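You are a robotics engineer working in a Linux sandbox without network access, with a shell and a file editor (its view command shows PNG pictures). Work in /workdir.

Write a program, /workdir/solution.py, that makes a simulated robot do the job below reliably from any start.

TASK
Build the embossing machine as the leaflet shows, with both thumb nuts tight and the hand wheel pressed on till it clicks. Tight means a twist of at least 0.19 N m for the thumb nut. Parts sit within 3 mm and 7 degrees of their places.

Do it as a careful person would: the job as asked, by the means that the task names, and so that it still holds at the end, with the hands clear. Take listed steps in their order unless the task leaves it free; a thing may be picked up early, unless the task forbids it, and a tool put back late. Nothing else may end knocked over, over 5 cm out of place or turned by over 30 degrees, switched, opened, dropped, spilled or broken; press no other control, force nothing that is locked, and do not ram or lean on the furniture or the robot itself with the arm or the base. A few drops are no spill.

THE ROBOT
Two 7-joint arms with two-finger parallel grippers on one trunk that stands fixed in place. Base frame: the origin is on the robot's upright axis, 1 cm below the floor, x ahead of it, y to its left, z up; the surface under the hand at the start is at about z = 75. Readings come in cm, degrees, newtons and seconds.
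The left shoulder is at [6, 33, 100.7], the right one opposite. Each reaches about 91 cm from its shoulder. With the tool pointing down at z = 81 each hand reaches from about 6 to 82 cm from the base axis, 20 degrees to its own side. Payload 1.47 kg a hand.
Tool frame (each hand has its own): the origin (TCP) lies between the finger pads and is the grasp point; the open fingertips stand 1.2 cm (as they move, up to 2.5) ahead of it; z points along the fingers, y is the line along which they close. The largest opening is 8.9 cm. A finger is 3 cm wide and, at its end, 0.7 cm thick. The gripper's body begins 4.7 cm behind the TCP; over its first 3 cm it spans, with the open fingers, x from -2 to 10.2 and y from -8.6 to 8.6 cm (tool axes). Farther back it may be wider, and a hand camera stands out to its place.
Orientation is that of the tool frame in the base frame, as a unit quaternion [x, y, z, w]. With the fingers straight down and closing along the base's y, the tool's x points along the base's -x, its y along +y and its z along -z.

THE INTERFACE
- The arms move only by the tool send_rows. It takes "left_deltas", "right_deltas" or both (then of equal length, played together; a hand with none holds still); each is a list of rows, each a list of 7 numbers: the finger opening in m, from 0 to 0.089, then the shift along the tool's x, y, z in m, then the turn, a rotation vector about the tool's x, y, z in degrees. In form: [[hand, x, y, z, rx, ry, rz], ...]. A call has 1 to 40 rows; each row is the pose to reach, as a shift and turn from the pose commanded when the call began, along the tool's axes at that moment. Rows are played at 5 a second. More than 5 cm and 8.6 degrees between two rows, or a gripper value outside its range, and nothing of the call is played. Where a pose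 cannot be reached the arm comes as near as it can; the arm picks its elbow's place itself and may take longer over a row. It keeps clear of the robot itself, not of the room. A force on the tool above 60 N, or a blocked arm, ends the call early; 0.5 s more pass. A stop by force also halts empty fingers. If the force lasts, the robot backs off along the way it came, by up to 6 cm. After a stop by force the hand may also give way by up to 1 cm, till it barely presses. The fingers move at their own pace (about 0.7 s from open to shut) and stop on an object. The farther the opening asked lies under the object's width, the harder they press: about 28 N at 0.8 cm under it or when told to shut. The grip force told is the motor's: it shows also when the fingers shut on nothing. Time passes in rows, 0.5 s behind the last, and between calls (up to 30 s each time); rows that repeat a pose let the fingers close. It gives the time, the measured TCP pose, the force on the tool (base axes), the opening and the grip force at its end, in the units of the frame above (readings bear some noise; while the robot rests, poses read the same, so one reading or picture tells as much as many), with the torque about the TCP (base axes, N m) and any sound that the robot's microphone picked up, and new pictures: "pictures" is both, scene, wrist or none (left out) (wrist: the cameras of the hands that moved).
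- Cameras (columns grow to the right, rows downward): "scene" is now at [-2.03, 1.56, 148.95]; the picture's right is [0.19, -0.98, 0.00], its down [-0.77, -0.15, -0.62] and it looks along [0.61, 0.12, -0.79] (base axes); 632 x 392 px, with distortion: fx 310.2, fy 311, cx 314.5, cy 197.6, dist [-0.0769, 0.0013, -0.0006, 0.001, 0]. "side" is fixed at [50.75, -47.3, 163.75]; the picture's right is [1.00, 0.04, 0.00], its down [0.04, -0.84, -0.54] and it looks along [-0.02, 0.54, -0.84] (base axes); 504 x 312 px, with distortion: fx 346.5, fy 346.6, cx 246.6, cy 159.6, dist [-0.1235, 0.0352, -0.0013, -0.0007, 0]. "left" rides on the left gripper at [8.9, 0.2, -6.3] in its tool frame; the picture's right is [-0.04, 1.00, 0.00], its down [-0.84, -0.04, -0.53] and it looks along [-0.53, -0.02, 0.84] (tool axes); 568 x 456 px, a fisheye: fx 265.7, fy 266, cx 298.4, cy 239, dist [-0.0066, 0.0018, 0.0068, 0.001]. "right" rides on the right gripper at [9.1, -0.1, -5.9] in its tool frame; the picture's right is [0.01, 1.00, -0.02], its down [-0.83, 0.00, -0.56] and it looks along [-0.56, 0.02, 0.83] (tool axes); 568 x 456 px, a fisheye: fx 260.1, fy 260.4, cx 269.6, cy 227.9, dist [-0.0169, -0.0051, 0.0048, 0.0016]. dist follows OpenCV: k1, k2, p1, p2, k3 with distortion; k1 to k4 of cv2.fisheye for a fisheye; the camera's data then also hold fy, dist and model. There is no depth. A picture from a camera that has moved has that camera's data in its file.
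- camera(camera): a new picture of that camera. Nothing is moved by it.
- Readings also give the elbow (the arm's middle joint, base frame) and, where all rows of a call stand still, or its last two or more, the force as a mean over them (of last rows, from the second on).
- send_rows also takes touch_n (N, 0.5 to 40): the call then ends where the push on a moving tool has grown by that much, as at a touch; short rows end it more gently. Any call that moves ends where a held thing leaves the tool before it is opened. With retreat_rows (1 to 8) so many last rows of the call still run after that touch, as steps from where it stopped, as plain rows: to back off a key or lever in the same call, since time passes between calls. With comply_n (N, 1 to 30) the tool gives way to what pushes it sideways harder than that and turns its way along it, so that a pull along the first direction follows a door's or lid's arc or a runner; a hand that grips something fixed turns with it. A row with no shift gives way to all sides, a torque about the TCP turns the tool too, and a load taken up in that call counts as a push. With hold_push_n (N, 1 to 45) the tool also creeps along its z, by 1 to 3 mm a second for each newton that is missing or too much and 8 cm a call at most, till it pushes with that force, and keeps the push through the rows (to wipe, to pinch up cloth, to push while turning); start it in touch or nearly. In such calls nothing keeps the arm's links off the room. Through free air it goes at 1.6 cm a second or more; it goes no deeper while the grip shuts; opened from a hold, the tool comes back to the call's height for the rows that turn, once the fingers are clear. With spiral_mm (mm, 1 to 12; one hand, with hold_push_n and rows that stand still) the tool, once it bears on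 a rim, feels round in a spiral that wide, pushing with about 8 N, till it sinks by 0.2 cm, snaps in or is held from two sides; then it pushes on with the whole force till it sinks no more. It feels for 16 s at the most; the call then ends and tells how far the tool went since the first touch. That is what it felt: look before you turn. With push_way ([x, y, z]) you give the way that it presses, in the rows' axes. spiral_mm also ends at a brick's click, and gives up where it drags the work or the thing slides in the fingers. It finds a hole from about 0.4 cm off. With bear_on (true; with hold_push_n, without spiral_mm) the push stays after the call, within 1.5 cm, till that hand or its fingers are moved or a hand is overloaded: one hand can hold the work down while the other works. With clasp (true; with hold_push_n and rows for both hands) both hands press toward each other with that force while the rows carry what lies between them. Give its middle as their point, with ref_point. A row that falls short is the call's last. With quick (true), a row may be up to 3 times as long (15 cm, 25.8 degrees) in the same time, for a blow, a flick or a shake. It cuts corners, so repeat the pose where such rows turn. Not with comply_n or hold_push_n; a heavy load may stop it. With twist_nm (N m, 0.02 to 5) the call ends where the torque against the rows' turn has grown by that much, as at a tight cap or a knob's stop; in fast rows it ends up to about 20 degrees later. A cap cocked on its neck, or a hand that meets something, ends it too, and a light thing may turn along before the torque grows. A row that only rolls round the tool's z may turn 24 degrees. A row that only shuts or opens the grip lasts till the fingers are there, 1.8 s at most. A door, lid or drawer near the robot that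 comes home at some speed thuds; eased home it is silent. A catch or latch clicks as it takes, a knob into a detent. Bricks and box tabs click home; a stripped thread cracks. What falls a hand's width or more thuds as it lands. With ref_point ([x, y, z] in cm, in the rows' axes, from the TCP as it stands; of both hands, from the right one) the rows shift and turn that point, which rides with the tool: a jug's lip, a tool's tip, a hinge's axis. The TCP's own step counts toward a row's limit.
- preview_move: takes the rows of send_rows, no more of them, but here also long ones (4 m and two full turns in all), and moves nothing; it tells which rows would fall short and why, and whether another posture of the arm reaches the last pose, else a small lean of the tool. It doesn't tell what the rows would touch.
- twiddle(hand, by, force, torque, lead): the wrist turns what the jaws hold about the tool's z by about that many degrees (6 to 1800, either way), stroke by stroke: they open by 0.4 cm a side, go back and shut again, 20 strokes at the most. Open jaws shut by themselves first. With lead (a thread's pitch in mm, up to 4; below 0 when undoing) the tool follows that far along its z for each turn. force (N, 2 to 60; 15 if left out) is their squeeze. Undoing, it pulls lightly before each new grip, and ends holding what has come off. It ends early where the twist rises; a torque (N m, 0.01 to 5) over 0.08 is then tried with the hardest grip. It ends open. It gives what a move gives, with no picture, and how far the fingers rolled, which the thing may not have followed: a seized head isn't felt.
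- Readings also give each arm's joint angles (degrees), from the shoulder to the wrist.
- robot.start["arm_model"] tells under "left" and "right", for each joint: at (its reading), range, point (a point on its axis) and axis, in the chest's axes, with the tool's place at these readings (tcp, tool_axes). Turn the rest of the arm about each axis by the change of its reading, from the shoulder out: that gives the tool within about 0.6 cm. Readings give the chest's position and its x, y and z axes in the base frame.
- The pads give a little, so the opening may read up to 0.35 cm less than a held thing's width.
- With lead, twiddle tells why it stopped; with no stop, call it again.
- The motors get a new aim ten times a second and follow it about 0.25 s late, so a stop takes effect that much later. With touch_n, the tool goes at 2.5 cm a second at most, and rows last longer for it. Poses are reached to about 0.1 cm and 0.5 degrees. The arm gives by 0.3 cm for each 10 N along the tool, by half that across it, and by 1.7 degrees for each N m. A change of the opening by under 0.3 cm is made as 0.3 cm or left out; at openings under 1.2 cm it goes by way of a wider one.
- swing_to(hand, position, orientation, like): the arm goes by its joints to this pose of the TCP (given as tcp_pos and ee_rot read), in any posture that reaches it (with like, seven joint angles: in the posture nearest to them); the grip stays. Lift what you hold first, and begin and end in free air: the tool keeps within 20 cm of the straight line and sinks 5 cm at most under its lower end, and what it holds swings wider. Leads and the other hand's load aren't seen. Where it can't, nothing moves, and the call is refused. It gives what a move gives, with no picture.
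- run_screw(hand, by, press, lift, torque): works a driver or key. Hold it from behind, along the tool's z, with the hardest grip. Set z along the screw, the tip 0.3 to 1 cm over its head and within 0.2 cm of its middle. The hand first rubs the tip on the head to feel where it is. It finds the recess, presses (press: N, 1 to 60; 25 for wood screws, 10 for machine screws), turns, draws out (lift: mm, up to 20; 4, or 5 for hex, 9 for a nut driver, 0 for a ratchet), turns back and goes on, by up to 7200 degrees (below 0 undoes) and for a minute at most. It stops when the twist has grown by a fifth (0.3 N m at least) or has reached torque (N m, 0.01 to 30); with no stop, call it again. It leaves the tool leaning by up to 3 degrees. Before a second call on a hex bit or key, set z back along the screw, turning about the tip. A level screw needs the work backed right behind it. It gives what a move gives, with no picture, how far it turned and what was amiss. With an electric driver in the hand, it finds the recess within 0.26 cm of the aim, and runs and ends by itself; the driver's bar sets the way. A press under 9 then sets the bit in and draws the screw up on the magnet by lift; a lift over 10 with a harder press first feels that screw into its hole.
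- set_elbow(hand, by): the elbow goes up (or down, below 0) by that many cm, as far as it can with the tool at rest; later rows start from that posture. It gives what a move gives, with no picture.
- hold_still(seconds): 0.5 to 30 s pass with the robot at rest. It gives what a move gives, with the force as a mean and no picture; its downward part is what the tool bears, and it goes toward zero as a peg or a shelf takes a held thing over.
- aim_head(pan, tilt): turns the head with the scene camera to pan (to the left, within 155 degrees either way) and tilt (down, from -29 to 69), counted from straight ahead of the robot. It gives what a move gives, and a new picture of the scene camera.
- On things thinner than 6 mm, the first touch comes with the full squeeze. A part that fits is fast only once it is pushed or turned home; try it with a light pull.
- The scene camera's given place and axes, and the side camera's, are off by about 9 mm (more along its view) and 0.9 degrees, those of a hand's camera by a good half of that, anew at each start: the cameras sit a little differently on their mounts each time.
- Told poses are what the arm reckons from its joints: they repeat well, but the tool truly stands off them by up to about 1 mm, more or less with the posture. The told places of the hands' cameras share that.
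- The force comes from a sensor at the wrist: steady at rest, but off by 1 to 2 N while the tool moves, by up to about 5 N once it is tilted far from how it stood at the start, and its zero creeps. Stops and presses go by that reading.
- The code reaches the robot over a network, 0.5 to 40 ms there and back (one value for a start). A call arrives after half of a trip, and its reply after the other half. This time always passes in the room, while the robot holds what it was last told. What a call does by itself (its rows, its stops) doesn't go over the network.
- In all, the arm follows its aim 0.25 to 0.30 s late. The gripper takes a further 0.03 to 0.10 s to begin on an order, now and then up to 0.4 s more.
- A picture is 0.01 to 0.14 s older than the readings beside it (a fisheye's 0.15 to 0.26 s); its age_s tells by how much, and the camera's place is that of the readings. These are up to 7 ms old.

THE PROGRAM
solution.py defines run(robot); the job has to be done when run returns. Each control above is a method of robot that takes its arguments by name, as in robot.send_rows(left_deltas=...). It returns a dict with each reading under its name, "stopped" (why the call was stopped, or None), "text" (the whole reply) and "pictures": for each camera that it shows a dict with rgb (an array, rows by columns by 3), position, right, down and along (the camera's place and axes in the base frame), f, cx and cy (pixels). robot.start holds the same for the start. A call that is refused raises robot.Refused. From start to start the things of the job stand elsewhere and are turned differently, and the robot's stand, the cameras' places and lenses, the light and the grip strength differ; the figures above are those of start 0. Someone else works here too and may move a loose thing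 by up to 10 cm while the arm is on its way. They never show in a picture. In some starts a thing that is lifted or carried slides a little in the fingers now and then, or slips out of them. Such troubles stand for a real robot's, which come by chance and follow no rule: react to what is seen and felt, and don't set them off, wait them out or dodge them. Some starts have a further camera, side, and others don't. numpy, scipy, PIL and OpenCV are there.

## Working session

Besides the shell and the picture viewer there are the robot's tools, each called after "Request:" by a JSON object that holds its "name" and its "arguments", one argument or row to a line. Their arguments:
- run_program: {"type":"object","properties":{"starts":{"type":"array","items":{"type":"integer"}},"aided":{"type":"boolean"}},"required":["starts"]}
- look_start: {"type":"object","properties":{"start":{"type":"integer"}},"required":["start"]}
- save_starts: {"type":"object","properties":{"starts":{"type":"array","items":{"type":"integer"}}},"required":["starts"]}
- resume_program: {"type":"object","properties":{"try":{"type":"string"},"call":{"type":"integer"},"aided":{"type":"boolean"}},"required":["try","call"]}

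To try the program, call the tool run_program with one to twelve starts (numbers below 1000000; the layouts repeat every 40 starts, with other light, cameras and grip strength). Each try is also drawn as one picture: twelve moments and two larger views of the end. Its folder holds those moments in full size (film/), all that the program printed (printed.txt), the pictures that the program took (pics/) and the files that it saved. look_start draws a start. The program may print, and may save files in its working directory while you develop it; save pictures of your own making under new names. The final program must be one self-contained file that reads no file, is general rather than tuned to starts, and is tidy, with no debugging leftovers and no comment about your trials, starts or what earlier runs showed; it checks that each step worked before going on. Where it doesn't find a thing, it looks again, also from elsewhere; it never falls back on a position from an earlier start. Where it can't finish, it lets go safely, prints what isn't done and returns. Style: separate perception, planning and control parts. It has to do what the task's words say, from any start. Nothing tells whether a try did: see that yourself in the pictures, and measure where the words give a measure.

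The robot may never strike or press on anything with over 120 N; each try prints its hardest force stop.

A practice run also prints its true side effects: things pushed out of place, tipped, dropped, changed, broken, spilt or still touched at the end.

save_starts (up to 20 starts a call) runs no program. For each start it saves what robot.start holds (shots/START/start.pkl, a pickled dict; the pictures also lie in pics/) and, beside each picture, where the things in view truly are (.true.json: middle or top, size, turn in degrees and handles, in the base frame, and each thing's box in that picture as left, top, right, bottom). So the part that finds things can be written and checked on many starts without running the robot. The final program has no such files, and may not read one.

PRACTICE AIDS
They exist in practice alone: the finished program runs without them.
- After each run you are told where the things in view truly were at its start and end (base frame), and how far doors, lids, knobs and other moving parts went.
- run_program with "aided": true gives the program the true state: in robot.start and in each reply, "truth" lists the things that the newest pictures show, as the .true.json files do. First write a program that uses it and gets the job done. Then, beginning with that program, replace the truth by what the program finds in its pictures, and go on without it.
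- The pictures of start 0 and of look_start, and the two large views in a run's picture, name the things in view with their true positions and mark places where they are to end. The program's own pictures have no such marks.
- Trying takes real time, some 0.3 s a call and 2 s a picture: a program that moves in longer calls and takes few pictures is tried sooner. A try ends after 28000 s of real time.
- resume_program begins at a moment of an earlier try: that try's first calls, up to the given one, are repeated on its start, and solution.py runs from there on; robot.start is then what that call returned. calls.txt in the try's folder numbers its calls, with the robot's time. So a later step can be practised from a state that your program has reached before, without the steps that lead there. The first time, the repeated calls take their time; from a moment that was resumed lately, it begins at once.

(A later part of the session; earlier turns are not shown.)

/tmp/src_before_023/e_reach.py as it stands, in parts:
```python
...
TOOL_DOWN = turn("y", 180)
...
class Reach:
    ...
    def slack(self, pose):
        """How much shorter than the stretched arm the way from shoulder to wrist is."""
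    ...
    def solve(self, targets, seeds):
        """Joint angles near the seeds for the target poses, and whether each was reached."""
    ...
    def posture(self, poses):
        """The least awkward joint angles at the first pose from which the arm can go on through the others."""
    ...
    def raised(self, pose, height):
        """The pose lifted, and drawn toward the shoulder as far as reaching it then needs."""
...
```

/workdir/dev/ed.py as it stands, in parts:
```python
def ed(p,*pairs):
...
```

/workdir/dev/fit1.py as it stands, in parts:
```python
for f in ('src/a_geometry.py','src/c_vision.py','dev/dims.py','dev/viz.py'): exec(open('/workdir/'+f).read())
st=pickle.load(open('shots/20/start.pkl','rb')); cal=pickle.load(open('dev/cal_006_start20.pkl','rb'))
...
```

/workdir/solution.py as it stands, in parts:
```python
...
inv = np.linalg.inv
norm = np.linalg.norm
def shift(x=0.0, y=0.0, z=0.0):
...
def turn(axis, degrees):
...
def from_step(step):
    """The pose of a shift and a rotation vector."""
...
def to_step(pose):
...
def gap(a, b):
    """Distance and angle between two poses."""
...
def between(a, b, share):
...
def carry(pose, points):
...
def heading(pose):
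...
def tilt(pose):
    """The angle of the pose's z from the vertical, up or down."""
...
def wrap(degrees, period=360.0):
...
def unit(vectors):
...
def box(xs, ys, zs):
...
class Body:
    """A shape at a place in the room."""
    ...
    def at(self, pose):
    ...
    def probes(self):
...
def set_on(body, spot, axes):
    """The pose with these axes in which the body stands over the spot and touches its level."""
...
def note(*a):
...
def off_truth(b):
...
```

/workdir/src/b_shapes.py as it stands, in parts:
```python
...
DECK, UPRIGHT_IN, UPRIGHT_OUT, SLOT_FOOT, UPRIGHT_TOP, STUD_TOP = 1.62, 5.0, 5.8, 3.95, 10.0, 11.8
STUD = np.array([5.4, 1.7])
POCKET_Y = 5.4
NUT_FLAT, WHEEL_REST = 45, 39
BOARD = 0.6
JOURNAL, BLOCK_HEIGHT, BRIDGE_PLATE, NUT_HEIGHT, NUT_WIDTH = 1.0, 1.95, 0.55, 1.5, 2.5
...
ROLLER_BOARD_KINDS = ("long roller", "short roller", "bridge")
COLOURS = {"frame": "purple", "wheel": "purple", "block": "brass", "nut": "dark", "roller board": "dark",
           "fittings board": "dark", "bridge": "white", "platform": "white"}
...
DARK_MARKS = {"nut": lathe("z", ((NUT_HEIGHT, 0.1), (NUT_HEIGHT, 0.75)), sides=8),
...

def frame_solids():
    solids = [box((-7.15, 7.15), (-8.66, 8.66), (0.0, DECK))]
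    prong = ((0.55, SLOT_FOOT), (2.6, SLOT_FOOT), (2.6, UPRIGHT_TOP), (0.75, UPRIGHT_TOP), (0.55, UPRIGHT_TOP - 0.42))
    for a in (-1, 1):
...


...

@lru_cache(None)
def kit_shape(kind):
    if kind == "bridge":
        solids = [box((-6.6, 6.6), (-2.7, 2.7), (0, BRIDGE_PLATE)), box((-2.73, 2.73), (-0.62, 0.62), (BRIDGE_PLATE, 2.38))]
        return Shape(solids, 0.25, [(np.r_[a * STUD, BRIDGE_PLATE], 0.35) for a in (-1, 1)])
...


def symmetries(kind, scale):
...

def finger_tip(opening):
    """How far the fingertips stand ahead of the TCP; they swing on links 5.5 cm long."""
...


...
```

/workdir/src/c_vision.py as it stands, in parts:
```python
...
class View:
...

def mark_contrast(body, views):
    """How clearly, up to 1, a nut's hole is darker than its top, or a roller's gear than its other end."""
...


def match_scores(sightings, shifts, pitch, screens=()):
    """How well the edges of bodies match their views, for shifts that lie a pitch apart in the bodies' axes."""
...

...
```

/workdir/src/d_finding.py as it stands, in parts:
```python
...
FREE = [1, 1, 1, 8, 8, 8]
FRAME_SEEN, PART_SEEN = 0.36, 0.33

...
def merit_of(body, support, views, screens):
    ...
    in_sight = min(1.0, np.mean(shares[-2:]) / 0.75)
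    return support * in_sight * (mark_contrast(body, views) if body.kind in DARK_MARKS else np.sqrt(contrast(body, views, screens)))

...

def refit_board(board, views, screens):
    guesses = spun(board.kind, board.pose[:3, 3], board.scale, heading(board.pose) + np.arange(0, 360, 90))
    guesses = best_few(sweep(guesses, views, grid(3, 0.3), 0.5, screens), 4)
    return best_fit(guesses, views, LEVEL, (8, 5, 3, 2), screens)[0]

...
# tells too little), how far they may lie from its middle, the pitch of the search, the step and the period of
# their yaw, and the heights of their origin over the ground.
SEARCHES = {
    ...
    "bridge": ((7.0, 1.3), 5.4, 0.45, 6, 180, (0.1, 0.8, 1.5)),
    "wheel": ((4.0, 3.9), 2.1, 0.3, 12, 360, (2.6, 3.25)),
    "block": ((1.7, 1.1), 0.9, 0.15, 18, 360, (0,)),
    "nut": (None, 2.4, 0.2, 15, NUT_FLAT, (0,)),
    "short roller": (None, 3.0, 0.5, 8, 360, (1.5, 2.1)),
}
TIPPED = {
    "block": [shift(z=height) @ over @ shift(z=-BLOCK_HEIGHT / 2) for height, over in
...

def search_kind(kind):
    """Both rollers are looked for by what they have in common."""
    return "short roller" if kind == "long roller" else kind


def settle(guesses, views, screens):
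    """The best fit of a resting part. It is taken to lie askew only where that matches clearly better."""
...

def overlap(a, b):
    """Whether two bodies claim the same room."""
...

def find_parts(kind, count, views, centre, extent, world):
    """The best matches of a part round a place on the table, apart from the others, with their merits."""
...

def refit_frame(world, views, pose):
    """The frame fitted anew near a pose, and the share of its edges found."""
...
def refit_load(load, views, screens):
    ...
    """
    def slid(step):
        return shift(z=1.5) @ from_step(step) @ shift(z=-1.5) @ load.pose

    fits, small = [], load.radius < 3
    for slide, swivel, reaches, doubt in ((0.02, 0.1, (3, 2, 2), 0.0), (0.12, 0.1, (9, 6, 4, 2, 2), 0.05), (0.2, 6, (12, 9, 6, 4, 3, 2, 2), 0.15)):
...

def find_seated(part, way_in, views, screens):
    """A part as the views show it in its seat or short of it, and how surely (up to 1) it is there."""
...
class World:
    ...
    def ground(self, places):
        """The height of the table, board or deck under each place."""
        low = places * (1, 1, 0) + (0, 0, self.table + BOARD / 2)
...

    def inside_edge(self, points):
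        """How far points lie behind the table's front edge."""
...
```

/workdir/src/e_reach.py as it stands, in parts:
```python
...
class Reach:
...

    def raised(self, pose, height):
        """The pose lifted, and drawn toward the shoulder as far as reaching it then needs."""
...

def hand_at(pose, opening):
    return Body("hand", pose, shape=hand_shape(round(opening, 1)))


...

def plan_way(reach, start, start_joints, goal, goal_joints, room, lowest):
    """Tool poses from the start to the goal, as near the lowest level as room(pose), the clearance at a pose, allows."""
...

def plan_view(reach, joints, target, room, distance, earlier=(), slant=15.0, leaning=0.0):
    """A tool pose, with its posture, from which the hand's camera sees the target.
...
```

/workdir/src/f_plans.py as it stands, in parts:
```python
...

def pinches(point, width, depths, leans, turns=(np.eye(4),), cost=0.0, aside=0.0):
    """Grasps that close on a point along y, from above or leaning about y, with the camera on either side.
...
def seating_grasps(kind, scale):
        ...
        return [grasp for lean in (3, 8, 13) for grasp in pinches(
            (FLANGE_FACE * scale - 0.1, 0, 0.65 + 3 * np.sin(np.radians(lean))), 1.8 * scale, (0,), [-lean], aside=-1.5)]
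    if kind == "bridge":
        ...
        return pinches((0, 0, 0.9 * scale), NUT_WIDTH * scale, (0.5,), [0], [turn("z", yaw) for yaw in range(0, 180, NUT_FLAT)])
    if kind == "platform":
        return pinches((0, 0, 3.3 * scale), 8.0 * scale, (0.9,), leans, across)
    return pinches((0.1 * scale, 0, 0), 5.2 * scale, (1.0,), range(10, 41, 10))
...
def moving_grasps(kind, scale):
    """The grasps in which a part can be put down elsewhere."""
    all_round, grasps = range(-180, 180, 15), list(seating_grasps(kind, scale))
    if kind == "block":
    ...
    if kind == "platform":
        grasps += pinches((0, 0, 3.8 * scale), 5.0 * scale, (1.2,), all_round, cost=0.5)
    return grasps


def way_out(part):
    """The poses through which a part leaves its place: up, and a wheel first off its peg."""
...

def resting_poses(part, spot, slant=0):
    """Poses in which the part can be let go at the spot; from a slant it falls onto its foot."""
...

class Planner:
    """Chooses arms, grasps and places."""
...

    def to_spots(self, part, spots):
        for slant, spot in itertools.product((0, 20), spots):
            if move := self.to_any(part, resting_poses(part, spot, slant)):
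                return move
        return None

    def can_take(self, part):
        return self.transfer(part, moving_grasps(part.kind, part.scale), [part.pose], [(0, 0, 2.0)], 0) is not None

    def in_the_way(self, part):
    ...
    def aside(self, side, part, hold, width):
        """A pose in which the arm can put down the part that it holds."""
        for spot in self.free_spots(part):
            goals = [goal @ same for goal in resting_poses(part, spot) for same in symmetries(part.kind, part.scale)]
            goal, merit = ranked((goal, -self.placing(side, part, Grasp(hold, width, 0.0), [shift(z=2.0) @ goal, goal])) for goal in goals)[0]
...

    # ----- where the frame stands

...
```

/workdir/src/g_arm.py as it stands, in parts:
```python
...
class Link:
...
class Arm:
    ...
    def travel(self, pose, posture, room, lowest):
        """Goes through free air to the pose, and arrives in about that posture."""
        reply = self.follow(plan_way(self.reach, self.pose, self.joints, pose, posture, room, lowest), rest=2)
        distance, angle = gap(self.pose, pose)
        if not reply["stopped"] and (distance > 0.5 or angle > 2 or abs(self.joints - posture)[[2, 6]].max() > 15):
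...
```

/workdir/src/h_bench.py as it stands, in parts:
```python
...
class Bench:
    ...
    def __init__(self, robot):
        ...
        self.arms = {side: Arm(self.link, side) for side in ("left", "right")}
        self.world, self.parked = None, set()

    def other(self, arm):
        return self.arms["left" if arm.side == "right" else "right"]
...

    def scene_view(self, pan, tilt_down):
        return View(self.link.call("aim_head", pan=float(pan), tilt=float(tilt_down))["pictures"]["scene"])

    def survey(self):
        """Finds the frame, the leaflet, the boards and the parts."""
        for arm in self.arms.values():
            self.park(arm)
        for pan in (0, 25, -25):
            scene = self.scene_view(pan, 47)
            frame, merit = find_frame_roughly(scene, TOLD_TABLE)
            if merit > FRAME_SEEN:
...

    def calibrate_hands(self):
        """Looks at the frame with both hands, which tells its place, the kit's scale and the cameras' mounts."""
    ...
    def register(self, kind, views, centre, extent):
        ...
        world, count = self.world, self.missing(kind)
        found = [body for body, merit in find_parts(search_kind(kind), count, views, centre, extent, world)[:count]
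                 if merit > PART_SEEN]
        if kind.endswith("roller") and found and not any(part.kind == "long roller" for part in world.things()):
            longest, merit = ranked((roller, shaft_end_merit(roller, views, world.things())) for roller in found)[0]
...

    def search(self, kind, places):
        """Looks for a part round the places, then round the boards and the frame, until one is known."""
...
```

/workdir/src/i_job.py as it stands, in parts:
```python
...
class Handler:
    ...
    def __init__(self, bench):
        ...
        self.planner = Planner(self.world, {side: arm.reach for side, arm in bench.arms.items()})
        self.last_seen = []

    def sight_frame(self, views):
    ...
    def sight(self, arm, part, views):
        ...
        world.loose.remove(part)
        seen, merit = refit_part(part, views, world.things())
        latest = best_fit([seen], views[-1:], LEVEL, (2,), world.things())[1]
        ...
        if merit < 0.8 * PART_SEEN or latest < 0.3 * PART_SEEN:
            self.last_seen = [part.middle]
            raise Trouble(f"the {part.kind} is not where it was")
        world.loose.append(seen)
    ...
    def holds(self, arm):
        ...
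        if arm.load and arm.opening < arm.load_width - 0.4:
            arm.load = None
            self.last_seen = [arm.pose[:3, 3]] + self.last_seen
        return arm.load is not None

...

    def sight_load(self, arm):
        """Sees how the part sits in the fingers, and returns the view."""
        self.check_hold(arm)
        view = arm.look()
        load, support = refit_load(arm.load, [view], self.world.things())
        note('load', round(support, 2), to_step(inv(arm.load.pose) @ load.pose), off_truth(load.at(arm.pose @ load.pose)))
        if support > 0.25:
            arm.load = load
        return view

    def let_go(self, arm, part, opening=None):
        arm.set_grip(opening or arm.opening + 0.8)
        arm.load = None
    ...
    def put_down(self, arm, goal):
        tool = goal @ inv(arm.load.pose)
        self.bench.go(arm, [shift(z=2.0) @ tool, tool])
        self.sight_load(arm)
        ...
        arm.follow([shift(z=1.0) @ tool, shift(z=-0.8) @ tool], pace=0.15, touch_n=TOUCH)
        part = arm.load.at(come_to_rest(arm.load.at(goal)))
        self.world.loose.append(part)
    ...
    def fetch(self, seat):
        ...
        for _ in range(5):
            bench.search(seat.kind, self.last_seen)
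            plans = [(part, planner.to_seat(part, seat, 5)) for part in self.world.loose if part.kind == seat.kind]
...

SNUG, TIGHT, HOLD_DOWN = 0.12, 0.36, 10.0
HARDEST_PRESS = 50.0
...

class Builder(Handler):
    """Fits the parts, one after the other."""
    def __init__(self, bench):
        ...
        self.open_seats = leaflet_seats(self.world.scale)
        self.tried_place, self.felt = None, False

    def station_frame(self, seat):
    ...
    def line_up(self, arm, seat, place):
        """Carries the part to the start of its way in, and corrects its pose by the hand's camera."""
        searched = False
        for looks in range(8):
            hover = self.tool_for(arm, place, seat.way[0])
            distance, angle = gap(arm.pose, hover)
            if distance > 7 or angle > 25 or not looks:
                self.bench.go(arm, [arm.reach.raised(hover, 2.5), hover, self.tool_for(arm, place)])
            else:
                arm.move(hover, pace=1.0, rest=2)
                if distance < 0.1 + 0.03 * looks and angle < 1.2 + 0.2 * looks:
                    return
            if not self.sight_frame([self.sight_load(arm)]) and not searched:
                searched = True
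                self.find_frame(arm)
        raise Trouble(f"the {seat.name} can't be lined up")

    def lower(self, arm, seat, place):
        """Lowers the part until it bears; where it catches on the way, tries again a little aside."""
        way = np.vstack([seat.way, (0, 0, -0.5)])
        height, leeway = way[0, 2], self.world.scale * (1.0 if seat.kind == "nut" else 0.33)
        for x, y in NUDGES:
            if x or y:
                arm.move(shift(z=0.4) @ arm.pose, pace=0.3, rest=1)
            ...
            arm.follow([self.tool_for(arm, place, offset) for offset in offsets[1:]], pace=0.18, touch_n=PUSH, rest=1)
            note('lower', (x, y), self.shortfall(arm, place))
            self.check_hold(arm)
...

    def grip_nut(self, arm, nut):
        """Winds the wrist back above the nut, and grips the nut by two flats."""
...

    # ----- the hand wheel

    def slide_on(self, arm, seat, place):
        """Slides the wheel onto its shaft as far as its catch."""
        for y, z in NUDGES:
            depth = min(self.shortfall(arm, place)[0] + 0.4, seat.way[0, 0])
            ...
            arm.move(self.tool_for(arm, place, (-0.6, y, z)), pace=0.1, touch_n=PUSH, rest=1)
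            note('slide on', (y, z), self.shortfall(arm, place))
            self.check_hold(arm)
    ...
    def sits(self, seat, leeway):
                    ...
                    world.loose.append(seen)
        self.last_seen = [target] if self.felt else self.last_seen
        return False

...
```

```bash
cd /workdir && PYTHONPATH=dev python - <<'P'
from ed import ed
ed('b_shapes.py',
 'STUD = np.array([5.4, 1.7])','STUD, HANDLE = np.array([5.4, 1.7]), np.array([2.73, 0.62])',
 'NUT_FLAT, WHEEL_REST = 45, 39','NUT_FLAT = 45',
 'box((-2.73, 2.73), (-0.62, 0.62), (BRIDGE_PLATE, 2.38))','box(*zip(-HANDLE, HANDLE), (BRIDGE_PLATE, 2.38))',
 '''

def frame_solids''','''# The ways in which a part can lie on level ground, the upright one first.
RESTS = {"block": [np.eye(4), turn("y", -90), turn("y", 90), turn("y", 25.6) @ turn("x", 90)],
         "nut": [np.eye(4), turn("x", 90)],
         "platform": [np.eye(4), turn("x", 90), turn("y", 90), turn("x", 180)],
         "bridge": [np.eye(4), turn("x", 139)],
         "wheel": [np.eye(4), turn("y", -39), turn("y", -90)],
         **dict.fromkeys(("long roller", "short roller"), [np.eye(4)])}


def frame_solids''',
 '''def finger_tip(''','''def laid_flat(part, level):
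    """The part as it comes to lie on that level, on the face that is nearest to being down."""
    ups = np.array([part.pose[:3, :3] @ (rest @ same)[2, :3] for rest in RESTS[part.kind] for same in symmetries(part.kind, 1.0)])
    up = ups[ups[:, 2].argmax()]
    righting = unit(np.cross(up, (0, 0, 1))) * np.degrees(np.arccos(min(up[2], 1.0)))
    return part.at(set_on(part, np.r_[part.middle[:2], level], from_step(np.r_[0, 0, 0, righting]) @ part.pose))


def finger_tip(''')
ed('c_vision.py',
 ('def mark_contrast(','def match_scores'),'''def likeness(body, views, screens):
    """How clearly, up to 1, the body shows its colour, a nut its dark hole, and a roller its dark gear."""
    if body.kind in DARK_MARKS:
        points = carry(body.placement, DARK_MARKS[body.kind])
        facing = [view for view in views if body.kind != "nut" or unit(view.eye - body.middle) @ body.pose[:3, 2] > 0.4]
        tints = [view.tint(view.pixels(points), "dark") for view in facing if view.shows(points, view.screens()).all()]
        if facing:
            return np.mean([np.clip((tint[:8].mean() - np.sort(tint[8:])[-2]) / 0.2, 0, 1) for tint in tints] or [0.0])
    return np.sqrt(contrast(body, views, screens))


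''')
ed('d_finding.py',
 '(mark_contrast(body, views) if body.kind in DARK_MARKS else np.sqrt(contrast(body, views, screens)))','likeness(body, views, screens)',
 '''def refit_board(board, views, screens):
''','''def refit_board(board, views, screens):
    """A board fitted anew from close by, and how well it matches."""
''',
 'return best_fit(guesses, views, LEVEL, (8, 5, 3, 2), screens)[0]','return best_fit(guesses, views, LEVEL, (8, 5, 3, 2), screens)',
 '# their yaw, and the heights of their origin over the ground.','# their yaw when upright, and the heights over the ground at which rails, cradles or a peg may carry them.',
 '(2.6, 3.25)','(0, 0.65)','(1.5, 2.1)','(0, 0.6)',
 ('TIPPED = {','\n\ndef search_kind'),'',
 ('def settle(','def overlap'),'''def settle(guesses, views, world):
    """The best fit of a resting part. It is taken to lie askew only where that matches clearly better."""
    reaches, screens = (6, 4, 3, 2, 2) if guesses[0].radius > 3 else (3, 2, 2), world.things()
    if guesses[0].kind.endswith("roller"):
        guesses = guesses[:3] + [guess.at(guess.pose @ turn("z", 180)) for guess in guesses[:2]]
    lying = [laid_flat(guess, world.ground(guess.middle[None])[0]) for guess in guesses]
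    levelled = [flat if np.less(gap(flat.pose, guess.pose), (0.35, 8)).all() else guess for flat, guess in zip(lying, guesses)]
    level, askew = best_fit(levelled, views, LEVEL, reaches, screens), best_fit(guesses, views, FREE, reaches, screens)
    return askew if askew[1] > level[1] + (0.03 if levelled == guesses else 0.12) else level


''',
 ('def find_parts(','def refit_frame'),'''def find_parts(kind, rests, count, views, centre, extent, world):
    """The best matches of a part round a place on the table, apart from the others, with their merits."""
    patch, stray, pitch, step, period, heights = SEARCHES[kind]
    part, others, centre = Body(kind, np.eye(4), world.scale), world.things(), np.r_[centre[:2], world.table]
    if patch:
        above = (0, 0, BOARD + patch[1])
        spots = colour_spots(views, COLOURS[kind], patch[0], centre + above, extent, 2 * count + 3, others) - above
    else:
        spots = centre + grid(max(extent - stray, 0), 2 * stray)
    candidates = []
    for spot in spots:
        fits = []
        for tipped, rest in enumerate(rests):
            shifts = grid(stray, pitch, part.scale * np.array((0,) if tipped else heights))
            shifts[:, 2] += world.ground(spot + shifts) - world.table
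            guesses = [part.at(set_on(part, spot, turn("z", yaw) @ rest)) for yaw in range(0, 360 if tipped else period, step)]
            fits += sweep(guesses, views, shifts, 1.3 * pitch, others if stray < 1 else ())[:3]
        candidates.append((best_few(fits, 4), ranked(fits)[0][1]))
    found = []
    for body, merit in ranked(settle(guesses, views, world) for guesses in best_few(candidates, 2 * count + 3)):
        rivals = [world.frame, world.leaflet] + world.fitted + world.loose + [other for other, _ in found]
        if world.inside_edge(body.middle) > 0 and not any(overlap(body, other) for other in rivals):
            found.append((body, merit))
    return found[:count]


def refit_part(part, views, world):
    """A part that was seen before, fitted anew near its place, and how well it matches."""
    pitch, yaws = (0.15, range(-18, 19, 9)) if part.radius < 3 else (0.25, (-5, 0, 5))
    turned = [part.at(shift(*part.middle) @ turn("z", yaw) @ shift(*-part.middle) @ part.pose) for yaw in yaws]
    return settle([part] + best_few(sweep(turned, views, grid(5 * pitch, pitch), 1.3 * pitch, world.things())), views, world)


''',
 ('''    fits, small = [], load.radius < 3''','def find_seated'),'''    def fit(guess, slide, swivel, reaches, doubt):
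        step, support = fit_edges(lambda step: [(view, load.at(view.tool @ slid(guess, step))) for view in views],
                                  [slide, 0.02, slide, 0.1, swivel, 0.1], reaches, screens)
        seen = load.at(slid(guess, step))
        unsure = small and norm(seen.middle - load.middle) < 0.2 and gap(seen.pose, load.pose)[1] < 3
        return (load if unsure else seen, support), support - doubt * (1.0 if small else 0.3)

    small, tool = load.radius < 3, views[0].tool
    fits = [fit(load.pose, 0.02, 0.1, (3, 2, 2), 0.0), fit(load.pose, 0.12, 0.1, (9, 6, 4, 2, 2), 0.05),
            fit(load.pose, 0.2, 6, (12, 9, 6, 4, 3, 2, 2), 0.15)]
    if ranked(fits)[0][1] < 0.4:
        swivelled = [load.at(tool @ slid(load.pose, (0, 0, 0, 0, angle, 0))) for angle in range(-70, 71, 5)]
        shifts = grid(1.5, 0.1)[:, [0, 2, 1]] @ tool[:3, :3].T
        fits += [fit(inv(tool) @ guess.pose, 0.1, 4, (4, 3, 2, 2), 0.15) for guess in best_few(sweep(swivelled, views, shifts, 0.13, screens))]
    return best_few(fits)[0]


''',
 '''    def slid(step):
        return shift(z=1.5) @ from_step(step) @ shift(z=-1.5) @ load.pose
''','''    def slid(pose, step):
        return shift(z=1.5) @ from_step(step) @ shift(z=-1.5) @ pose
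''',
 ('''        """The height of the table, board or deck''','    def inside_edge'),'''        """The height of the table, board, deck or bridge under each place."""
        slabs = [(board, BOARD) for board in self.boards] + [(self.frame, DECK)]
        slabs += [(part, BRIDGE_PLATE) for part in self.fitted if part.kind == "bridge"]
        heights = np.full(len(places), self.table)
        for slab, thickness in slabs:
            top = slab.pose[2, 3] + self.scale * thickness
            heights[slab.distance(places * (1, 1, 0) + (0, 0, top - 0.2)) < 0] = top
        return heights

''')
ed('e_reach.py',
 ('    def raised(','\n\ndef hand_at'),'''    def drawn_in(self, pose):
        """The pose drawn toward the shoulder as far as reaching it needs."""
        inward = unit(np.r_[(self.shoulder - pose[:3, 3])[:2], 0])
        for _ in range(60):
            if self.slack(pose) < 1.5:
                pose = shift(*0.5 * inward) @ pose
        return pose
''',
 ('def plan_way(','def plan_view'),'''def spare_room(way, ends, room):
    """By how much a way keeps more clearance than it should; near its ends, given with their own, less will do."""
    return min(room(pose) - min(2.9, *(min(own, 0.7 * own) + 0.15 * gap(pose, end)[0] - 0.05 for end, own in ends)) for pose in way)


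def plan_rise(reach, pose, joints, level, room):
    """A pose at the level, with its posture, to which the tool can rise: straight up, or else aslant and leaning."""
    options, own = [], room(pose)
    strays = np.random.default_rng(0).normal(size=(40, 6)) * (2.5, 2.5, 0, 10, 10, 0)
    for stray in [np.zeros(6), *strays]:
        above = reach.drawn_in(shift(*stray[:2], level - pose[2, 3]) @ pose @ from_step(stray * (0, 0, 0, 1, 1, 1)))
        postures, reached = reach.solve(above, [joints])
        count = int(gap(pose, above)[0] / 1.5) + 2
        least = min(room(between(pose, above, (k + 1) / count)) for k in range(count))
        options.append(((above, postures[0]), least - 5 * (not reached[0])))
        if options[-1][1] > min(0.7 * own, own, 0.8):
            break
    return best_few(options)[0]


def plan_way(reach, start, start_joints, goal, goal_joints, room, lowest):
    """Tool poses from the start to the goal, as near the lowest level as room(pose), the clearance at a pose, allows.

    Returns None where every way would run into something.
    """
    ways, ends = [], [(start, room(start)), (goal, room(goal))]
    lowest = max(lowest, min(start[2, 3], goal[2, 3]))
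    for level in lowest + np.array([0, 4, 8, 12, 16, 20, 25]):
        stops = [(start, start_joints), (goal, goal_joints)]
        stops[1:1] = [plan_rise(reach, pose, joints, level, room) for pose, joints in stops if level > pose[2, 3] + 1]
        way = []
        for (a, a_joints), (b, b_joints) in zip(stops, stops[1:]):
            shares = np.linspace(0, 1, int(max(abs(b_joints - a_joints).max() / 6, gap(a, b)[0] / 2)) + 2)
            poses = reach.poses(a_joints + shares[:, None] * (b_joints - a_joints))
            way += [pose @ between(inv(poses[0]) @ a, inv(poses[-1]) @ b, share)
                    for pose, share in zip(poses[1:], shares[1:])]
        spare = spare_room(way, ends, room)
        if spare >= 0:
            return way
        ways.append((way, min(min(map(room, way)), 0.8) + 0.2 * spare))
    way = best_few(ways)[0]
    note('tight way', round(min(map(room, way)), 2), round(ends[0][1], 2), round(ends[1][1], 2))
    return way if min(map(room, way)) > min(0.0, ends[0][1], ends[1][1]) - 0.15 else None


''')
ed('f_plans.py',
 ('def pinches(','@lru_cache'),'''def pinches(point, width, depths, leans, turns=(np.eye(4),), cost=0.0, asides=(0.0,)):
    """Grasps that close on a point along y, from above or leaning about y, with the camera on either side.

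    The fingertips pass the point by one of the depths, and the pads' middle lies one of the ways aside;
    the first of each is preferred.
    """
    return [Grasp(shift(*point) @ spin @ turn("y", lean) @ shift(aside) @ turn("z", flip) @ TOOL_DOWN @ shift(z=depth - finger_tip(width)),
                  width, cost + 2 * abs(depth - depths[0]) + 0.5 * abs(aside - asides[0]))
            for spin, lean, flip, depth, aside in itertools.product(turns, leans, (0, 180), depths, asides)]


''',
 'aside=-1.5)','asides=(-1.5,))',
 ('''    all_round, grasps = range(-180''','''    if kind == "platform":
        grasps +='''),'''    all_round, grasps, asides = range(-180, 180, 15), list(seating_grasps(kind, scale)), (0.0, -1.1, 1.1)
    if kind == "block":
        middle = (0, 0, BLOCK_HEIGHT / 2 * scale)
        grasps += pinches(np.add(middle, (-0.3 * scale, 0, 0)), 1.8 * scale, (0.5, 0.15), all_round, asides=asides)
        grasps += pinches(middle, 1.35 * scale, (0.5, 0.15), all_round, [turn("z", 90)], asides=asides)
        grasps += pinches(middle, 1.9 * scale, (0.5, 0.15), all_round, [turn("x", 90)], asides=asides)
    if kind == "nut":
        grasps += pinches((0, 0, 0.8 * scale), NUT_WIDTH * scale, (0.4, 0.15), all_round,
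                          [turn("z", yaw) for yaw in range(0, 180, NUT_FLAT)], asides=asides)
''',
 '''        grasps += pinches((0, 0, 3.8 * scale), 5.0 * scale, (1.2,), all_round, cost=0.5)
''','''        grasps += pinches((0, 0, 3.8 * scale), 5.0 * scale, (1.2,), all_round, cost=0.5)
        grasps += pinches((0, 0, 2.3 * scale), 8.0 * scale, (0.6, 0.0), all_round, [turn("z", 90)], 0.5)
        for a in (-1, 1):
            grasps += pinches((a * 3.3 * scale, 0, 3.3 * scale), 5.0 * scale, (1.0,), all_round, cost=1.0)
''',
 ('def resting_poses(','class Planner'),'''def resting_poses(part, spot, slant=0, tipped=0):
    """Poses in which the part can be let go at the spot, on its foot or tipped; from a slant it falls into place."""
    rests = RESTS[part.kind][part.kind == "wheel":][tipped:tipped + 1]
    slants = [turn(axis, sense * slant) for axis in "xy" for sense in (-1, 1)] if slant else [np.eye(4)]
    return [set_on(part, spot, turn("z", yaw) @ over @ rest) for yaw, over, rest in
            itertools.product(range(0, 360 if tipped else SEARCHES[search_kind(part.kind)][4], 30), slants, rests)]


''',
 ('    def to_spots(','    def can_take'),'''    def to_spots(self, part, spots):
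        """A transfer to one of the spots. A part that lies upside down is first turned halfway."""
        manners = [(0, 0), (20, 0)] + [(0, 1), (20, 1)] * int(part.pose[2, 2] < -0.5)
        for manner, spot in itertools.product(manners, spots):
            if move := self.to_any(part, resting_poses(part, spot, *manner)):
                return move
        return None

''',
 ('''        for spot in self.free_spots(part):
            goals = [goal @ same''','''    # ----- where the frame'''),'''        for tipped, spot in itertools.product(range(4), self.free_spots(part)):
            goals = [goal @ same for goal in resting_poses(part, spot, 0, tipped) for same in symmetries(part.kind, part.scale)]
            for goal in sorted(goals, key=lambda goal: (goal @ hold)[2, 2])[:24]:
                if np.isfinite(self.placing(side, part, Grasp(hold, width, 0.0), [shift(z=2.0) @ goal, goal])):
                    return goal
        return None

''')
ed('g_arm.py',
 '''        reply = self.follow(plan_way(self.reach, self.pose, self.joints, pose, posture, room, lowest), rest=2)
''','''        way = plan_way(self.reach, self.pose, self.joints, pose, posture, room, lowest)
        if way is None:
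            raise Trouble(f"the {self.side} arm finds no free way")
        reply = self.follow(way, rest=2)
''')
ed('h_bench.py',
 '''        self.world, self.parked = None, set()
''','''        self.world, self.parked = None, set()
        self.trails, self.astray = {}, []
''',
 '''    def scene_view(self, pan, tilt_down):
        return View(self.link.call("aim_head", pan=float(pan), tilt=float(tilt_down))["pictures"]["scene"])
''','''    def scene_view(self, pan):
        for arm in self.arms.values():
            self.park(arm)
        return View(self.link.call("aim_head", pan=float(pan), tilt=47.0)["pictures"]["scene"])
''',
 '''        for arm in self.arms.values():
            self.park(arm)
        for pan in (0, 25, -25):
            scene = self.scene_view(pan, 47)
''','''        for pan in (0, 25, -25):
            scene = self.scene_view(pan)
''',
 ('''            scene = self.scene_view(pan, 47)
            align_scene''','    def calibrate_hands'),'''            scene = self.scene_view(pan)
            align_scene(scene, world.frame)
            world.leaflet = find_leaflet([scene] + frame_views, world.frame)[0]
            boards, merit = find_boards(scene, world.frame)
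            note('boards', round(merit, 2))
            if merit > BOARD_SEEN:
                world.boards, world.loose, world.edge = boards, [], find_table_edge(scene, boards + [world.frame])
                if self.survey_board(1) and self.survey_board(0):
                    return
        raise Trouble("the boards with the parts are not to be seen")

    def survey_board(self, n):
        """Looks at a board from close by and finds the parts round it. Returns whether the board is there."""
        world, board = self.world, self.world.boards[n]
        views = self.views_of(self.nearest_arm(board.middle), board.pose[:3, 3], (24, 24, 24), 18, 6.0)
        world.boards[n], merit = refit_board(board, views, [world.frame])
        note('board', round(merit, 2))
        if merit > BOARD_SEEN:
            for kind in KIT:
                if (kind in ROLLER_BOARD_KINDS) == (board.kind == "roller board"):
                    self.register(kind, views, board.pose[:3, 3], 9 if kind == "short roller" else 20)
        return merit > BOARD_SEEN

''',
 ('''        found = [body for body, merit in find_parts''','''        if kind.endswith("roller") and found'''),'''        fits = find_parts(search_kind(kind), RESTS[kind][:1], count, views, centre, extent, world)
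        if len(RESTS[kind]) > 1 and sum(merit > 1.4 * PART_SEEN for _, merit in fits) < count:
            fits = find_parts(kind, RESTS[kind], count, views, centre, extent, world)
        note('found', kind, [(round(float(m), 2), round(tilt(b.pose)), b.middle.round(1).tolist()) for b, m in fits])
        found = [body for body, merit in fits if merit > PART_SEEN]
''',
 ('    def search(',None),'''    def lose(self, kind, *places):
        """Takes note that a part has gone astray near these places."""
        self.trails[kind] = list(places) + self.trails.get(kind, [])[:2]
        self.astray += [(kind, place) for place in places]

    def look_round(self, kind, place):
        place = np.r_[place[:2], self.world.table]
        try:
            self.register(kind, self.views_of(self.nearest_arm(place), place, (22, 22, 22), 25, 6.0), place, 15)
        except Trouble as trouble:
            print(f"looking for the {kind}: {trouble}")

    def search(self, kind):
        """Looks for the parts that went astray; then, until one of this kind is known, all over the table."""
        world = self.world
        while self.astray:
            lost, place = self.astray.pop(0)
            if self.missing(lost):
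                self.look_round(lost, place)
        places = self.trails.get(kind, []) + [world.boards[kind not in ROLLER_BOARD_KINDS].middle, world.frame.middle]
        further = [place for place in places[0] + grid(90, 18) + (9, 9, 0)
                   if world.inside_edge(place) > -4 and norm((place - self.nearest_arm(place).reach.shoulder)[:2]) < 80]
        for place in places + sorted(further, key=lambda place: norm(place - places[0]))[:10]:
            if not any(part.kind == kind for part in world.loose):
                self.look_round(kind, place)
        if not any(part.kind == kind for part in world.loose):
            raise Trouble(f"no {kind} is to be seen")


''')
ed('d_finding.py','FRAME_SEEN, PART_SEEN = 0.36, 0.33','FRAME_SEEN, PART_SEEN, BOARD_SEEN, LOAD_SEEN = 0.36, 0.33, 0.22, 0.2')
ed('i_job.py',
 '        self.last_seen = []\n','        self.taken_from = None\n',
 'refit_part(part, views, world.things())','refit_part(part, views, world)',
 '''            self.last_seen = [part.middle]
            raise''','''            self.bench.lose(part.kind, part.middle)
            raise''',
 '''        self.last_seen = [part.middle]
        arm.load''','''        self.taken_from = part.middle
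        arm.load''',
 '''            arm.load = None
            self.last_seen = [arm.pose[:3, 3]] + self.last_seen
''','''            self.bench.lose(arm.load.kind, arm.pose[:3, 3], self.taken_from)
            arm.load = None
''',
 ('    def sight_load(','    def let_go'),'''    def sight_load(self, arm):
        """Sees how the part sits in the fingers. Returns the view, and whether it shows the part."""
        self.check_hold(arm)
        view = arm.look()
        load, support = refit_load(arm.load, [view], self.world.things())
        note('load', round(support, 2), to_step(inv(arm.load.pose) @ load.pose), off_truth(load.at(arm.pose @ load.pose)))
        if support > LOAD_SEEN:
            arm.load = load
            view.riders[-1] = arm.held
        return view, support > LOAD_SEEN

''',
 '''        tool = goal @ inv(arm.load.pose)
        arm.follow([shift(z=1.0)''','''        if gap(tool, goal @ inv(arm.load.pose))[1] < 15:
            tool = goal @ inv(arm.load.pose)
        arm.follow([shift(z=1.0)''',
 'part = arm.load.at(come_to_rest(arm.load.at(goal)))','part = laid_flat(arm.held, arm.load.at(goal).probes[:, 2].min())',
 'bench.search(seat.kind, self.last_seen)','bench.search(seat.kind)',
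 ('SNUG, TIGHT, HOLD_DOWN','class Builder'),'''SNUG, TIGHT, HOLD_DOWN, HARDEST_PRESS = 0.12, 0.36, 8.0, 50.0
LIKELY, SURELY = 0.25, 0.4
IN_SEAT, ON_STUD = 0.45, 1.2


def nudges(kind):
    """The offsets at which a part is tried in turn. A platform's place is least sure along the feed."""
    offsets = grid(0.48, 0.12)[::-1, :2]
    return offsets[np.argsort(norm(offsets * (1.0, 0.55 if kind == "platform" else 1.05), axis=1), kind="stable")[:21]]


''',
 'self.tried_place, self.felt = None, False\n','self.tried_place, self.felt, self.cramped = None, False, False\n',
 ('''        searched = False
        for looks''','    def lower('),'''        searched = False
        for looks in range(8):
            hover, home = self.tool_for(arm, place, seat.way[0]), self.tool_for(arm, place)
            if self.planner.room(home, arm.load_width, self.world.things()) < -0.1:
                raise Trouble("the part has shifted too far in the fingers")
            distance, angle = gap(arm.pose, hover)
            if distance > 7 or angle > 25 or not looks:
                self.bench.go(arm, [shift(z=2.5 if arm.reach.slack(shift(z=2.5) @ hover) > 1 else 0.5) @ hover, hover, home])
            else:
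                arm.move(hover, pace=1.0, rest=2)
                if distance < 0.1 + 0.03 * looks and angle < 1.2 + 0.2 * looks:
                    return
            view, load_seen = self.sight_load(arm)
            if looks and not load_seen:
                raise Trouble("the part is not seen in the fingers")
            if not self.sight_frame([view]) and not searched:
                searched = True
                self.find_frame(arm)
        raise Trouble("the part can't be lined up")

''',
 'for x, y in NUDGES:','for x, y in nudges(seat.kind):','for y, z in NUDGES:','for y, z in nudges(seat.kind):',
 "note('lower', (x, y),","note('lower', f'({x:g}, {y:g})',","note('slide on', (y, z),","note('slide on', f'({y:g}, {z:g})',",
 ('    def grip_nut(','    # ----- the hand wheel'),'''    def past_handle(self, arm):
        """How far, within half a turn, the fingers at the nut have rolled past the bridge's handle."""
        x, y = self.world.frame.pose[:2, :2] @ (STUD - HANDLE)
        return (np.degrees(np.arctan2(y, x)) - heading(arm.pose) - 90) % 180

    def grip_nut(self, arm, flats, latest):
        """Winds the wrist back above the nut and grips two flats, with the fingers at most so far past the handle."""
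        nut = self.world.fitted[-1]
        width, yaw = NUT_WIDTH * nut.scale, heading(arm.pose) + wrap(flats - heading(arm.pose), NUT_FLAT)
        above = shift(*nut.pose[:3, 3]) @ shift(z=1.02 + finger_tip(width) + 1.7) @ turn("z", yaw + 180) @ TOOL_DOWN
        arm.grip = width + 0.7
        arm.move(above, pace=0.9, rest=1)
        backs = arm.roll_left(-1) // NUT_FLAT * NUT_FLAT - NUT_FLAT * np.arange(4)
        back = next(back for back in backs if 42 <= (self.past_handle(arm) - back) % 180 <= latest)
        arm.roll(-back, 22)
        above = above @ turn("z", -back)
        arm.follow([above, shift(z=-1.7) @ above], pace=0.4, touch_n=TOUCH, rest=2)
        if above[2, 3] - arm.pose[2, 3] > 1.4:
            arm.set_grip(width - 0.9)
        if not -0.5 < arm.opening - width < 0.35:
            raise Trouble("the fingers missed the nut")

    def stroke(self, arm, flats, tightening):
        """Turns the nut by one stroke and lets go of it. Returns whether the twist stopped the wrist.

        For tightening the hand presses down, so that the frame does not turn along.
        """
        short = tightening or self.cramped
        self.grip_nut(arm, flats, 88 if short else 138)
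        start, past = arm.pose, self.past_handle(arm)
        if tightening:
            reply = arm.roll(40, 2, wait=4, hold_push_n=HOLD_DOWN, twist_nm=TIGHT)
        else:
            ends = [end for end in range(135, 450, NUT_FLAT) if end % 180 and end - past < arm.roll_left(1)]
            reply = arm.roll(ends[0 if short else -1] - past, 18, hold_push_n=3.0, twist_nm=SNUG)
        stopped = "torque" in (reply["stopped"] or "") and start[2, 3] - arm.pose[2, 3] < 0.6
        note('stroke', int(tightening), round(past), round(self.past_handle(arm)), to_step(inv(start) @ arm.pose)[:3], arm.joints[[2, 6]], arm.opening, arm.force, stopped)
        arm.set_grip(arm.opening + 0.35)
        arm.move(shift(z=1.7) @ arm.pose, pace=0.9, rest=1)
        return stopped

    def turn_down(self, arm):
        """Runs the nut down, then tightens it until it has stopped the wrist twice more.

        If a stop proves false, the fingers have met the bridge's handle, and from then on they keep beside it.
        """
        world, stops, flats = self.world, 0, heading(self.world.fitted[-1].pose)
        for _ in range(45):
            stopped, before = self.stroke(arm, flats, stops > 0), world.frame.pose
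            flats = heading(arm.pose)
            if (stops or stopped) and not self.sight_frame(views := [arm.look()]):
                frame, support = find_moved_frame(world, views)
                world.frame = frame if support > FRAME_SEEN else world.frame
            if stops and not stopped:
                stopped = gap(before, world.frame.pose)[1] > 20
                self.cramped |= not stopped
            stops = stops + 1 if stopped else 0
            if stops == 3:
                return
        raise Trouble("the nut does not tighten")

    def fasten(self, seat):
        """Screws down the nut that sits on its stud."""
        world, nut = self.world, self.world.fitted[-1]
        tools = [shift(z=5.5) @ nut.pose @ turn("z", yaw) @ TOOL_DOWN for yaw in range(0, 360, NUT_FLAT)]

        def effort(arm, tool):
            return arm.reach.posture([tool, shift(z=-2.0) @ tool])[1] + np.dot(gap(arm.pose, tool), (0.05, 0.01))

        arm, tool = min(itertools.product(self.bench.arms.values(), tools), key=lambda pair: effort(*pair))
        arm.grip = opening = NUT_WIDTH * nut.scale + 0.7
        self.bench.go(arm, [tool, shift(z=-2.0) @ tool])
        try:
            self.turn_down(arm)
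        finally:
            arm.set_grip(opening)
            arm.move(shift(z=tool[2, 3] + 1.0 - arm.pose[2, 3]) @ arm.pose, pace=0.7, rest=1)
        self.tried_place = shift(*seat.poses[0][:3, 3]) @ turn("z", heading(arm.pose) - heading(world.frame.pose))

''',
 '''        self.last_seen = [target] if self.felt else self.last_seen
''','''        if self.felt:
            bench.lose(seat.kind, target)
''')
P
sed -i 's/note = lambda.*//' dev/viz.py; echo 'note=lambda *a: print(">>",*a) if "-v" in sys.argv else None' >> dev/viz.py
dev/build.sh && python dev/lint.py solution.py | grep -v "unused local"; grep -n "raised\|come_to_rest\|WHEEL_REST\|last_seen" src/*.py; cat dev/t7.py | head -40; cat dev/fake.py | head -50
```

```text
unused: []
attrs? {'SOLVED', 'SWIVELS'}
ims=[]
for run,nm,kind,ix,j in (('011_start10','top bridge','bridge',(6,7,8),0),('011_start11','top bridge','bridge',(6,7,8),0),('011_start3','long roller',None,(6,7,8),0),('011_start12','thumb nut','nut',(12,13,14),0),('011_start14','thumb nut','nut',(12,13,14),0),('011_start2','thumb nut','nut',(12,13,14),1),('011_start11','thumb nut','nut',(12,13,14),0),('011_start11','thumb nut','nut',(12,13,14),1),('011_start10','thumb nut','nut',(12,13,14),1),('011_start2','bearing block','block',(12,13,14),0)):
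    V,T,F=dataset(run); t=named(T,nm)[j]; vs=[V[i] for i in ix]; bs=[]
    if kind:
        c=np.r_[t['centre'][:2],F.pose[2,3]]; b,m=settle(guesses_near(kind,c,1.,vs,F.scale,[]),vs,[]); bs=[b]
        size,h=SEARCHES[kind][:2]; sp=colour_spots(vs,COLOURS[kind],size,c+[0,0,h],18,20); d=norm(sp[:,:2]-c[:2],axis=1)
        print(run,kind,round(m,2),(b.middle-t['centre']).round(1),'contrast',round(contrast(b,vs),2),'hole',kind=='nut' and round(hole_contrast(b,vs),2),'spot rank',d.argmin(),d.min().round(1))
    ims+=[draw(v,bs,210,focus=t['centre'],half=35 if kind in('nut','block') else 100,gamma=1.6,dots=False) for v in vs]
save(tile(ims,9))
class Fake:
    """kinematics only"""
    class Refused(Exception): pass
    def __init__(self,n):
        self.start=pickle.load(open(f'/workdir/shots/{n}/start.pkl','rb')); self.start['truth']=truth(n)
        self.r=dict(self.start); self.r['stopped']=None; self.r['text']=''
        l=Link(self); self.arms={s:Arm(l,s) for s in ('left','right')}
        self.P={s:a.pose for s,a in self.arms.items()}; self.Q={s:a.joints for s,a in self.arms.items()}; self.low=1e9
    def put(self,s,P,q=None):
        q,ok=self.arms[s].reach.solve(P,[self.Q[s] if q is None else q])
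        if not ok[0] or abs(q[0][6])>175: print('UNREACHED',s,P[:3,3],q)
        self.P[s]=P; self.Q[s]=q[0]; self.low=min(self.low,P[2,3])
        self.r=dict(self.r); self.r[s+'_tcp_pos']=P[:3,3].round(2).tolist(); self.r[s+'_ee_rot']=Rotation.from_matrix(P[:3,:3]).as_quat().tolist(); self.r[s+'_joint angles']=q[0].tolist()
    def send_rows(self,**a):
        for s in ('left','right'):
            P0=self.P[s]
            for row in a.get(s+'_deltas',[]):
                P=P0@from_step(np.r_[np.array(row[1:4])*100,row[4:]]); d,an=gap(self.P[s],P)
                if d>5 or an>8.6: raise self.Refused('row too long')
                self.put(s,P)
        return self.r
    def swing_to(self,hand,position,orientation,like):
        P=shift(*position); P[:3,:3]=Rotation.from_quat(orientation).as_matrix(); self.put(hand,P,like); return self.r
    def camera(self,camera): return self.r
    def aim_head(self,pan,tilt): return self.r
```

```bash
cd /workdir && ls && wc -l src/*.py && ls dev && ls runs | tail -20
```

```text
dev
pics
runs
shots
solution.py
src
start0
   202 src/a_geometry.py
   150 src/b_shapes.py
   267 src/c_vision.py
   302 src/d_finding.py
   189 src/e_reach.py
   312 src/f_plans.py
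   138 src/g_arm.py
   188 src/h_bench.py
   483 src/i_job.py
  2231 total
ba.py
base.py
build.sh
cal2.pkl
cal3.pkl
cal4.pkl
cal5.pkl
cal_006_start20.pkl
dims.py
ed.py
errs.py
ex1.py
ex2.py
fake.py
fit1.py
fit2.py
fit3.py
fit4.py
go.sh
i_job_old.py
last.sh
lg.sh
lint.py
log.py
m.png
m2.png
mont.py
moved.py
ov.py
p1.py
p2.py
param.py
resume.sh
short.py
show.py
sum.sh
t1.py
t2.py
t3.py
t4.py
t5.py
t6.py
t7.py
t8.py
t9.py
tab.py
util.py
viz.py
worlds
017_start2
018_start2
019_start2
020_start16
020_start18
020_start19
020_start6
020_start8
020_start9
021_start8
022_start18
023_start9
024_start1
024_start10
024_start11
024_start14
024_start15
024_start26
024_start38
024_start39
```

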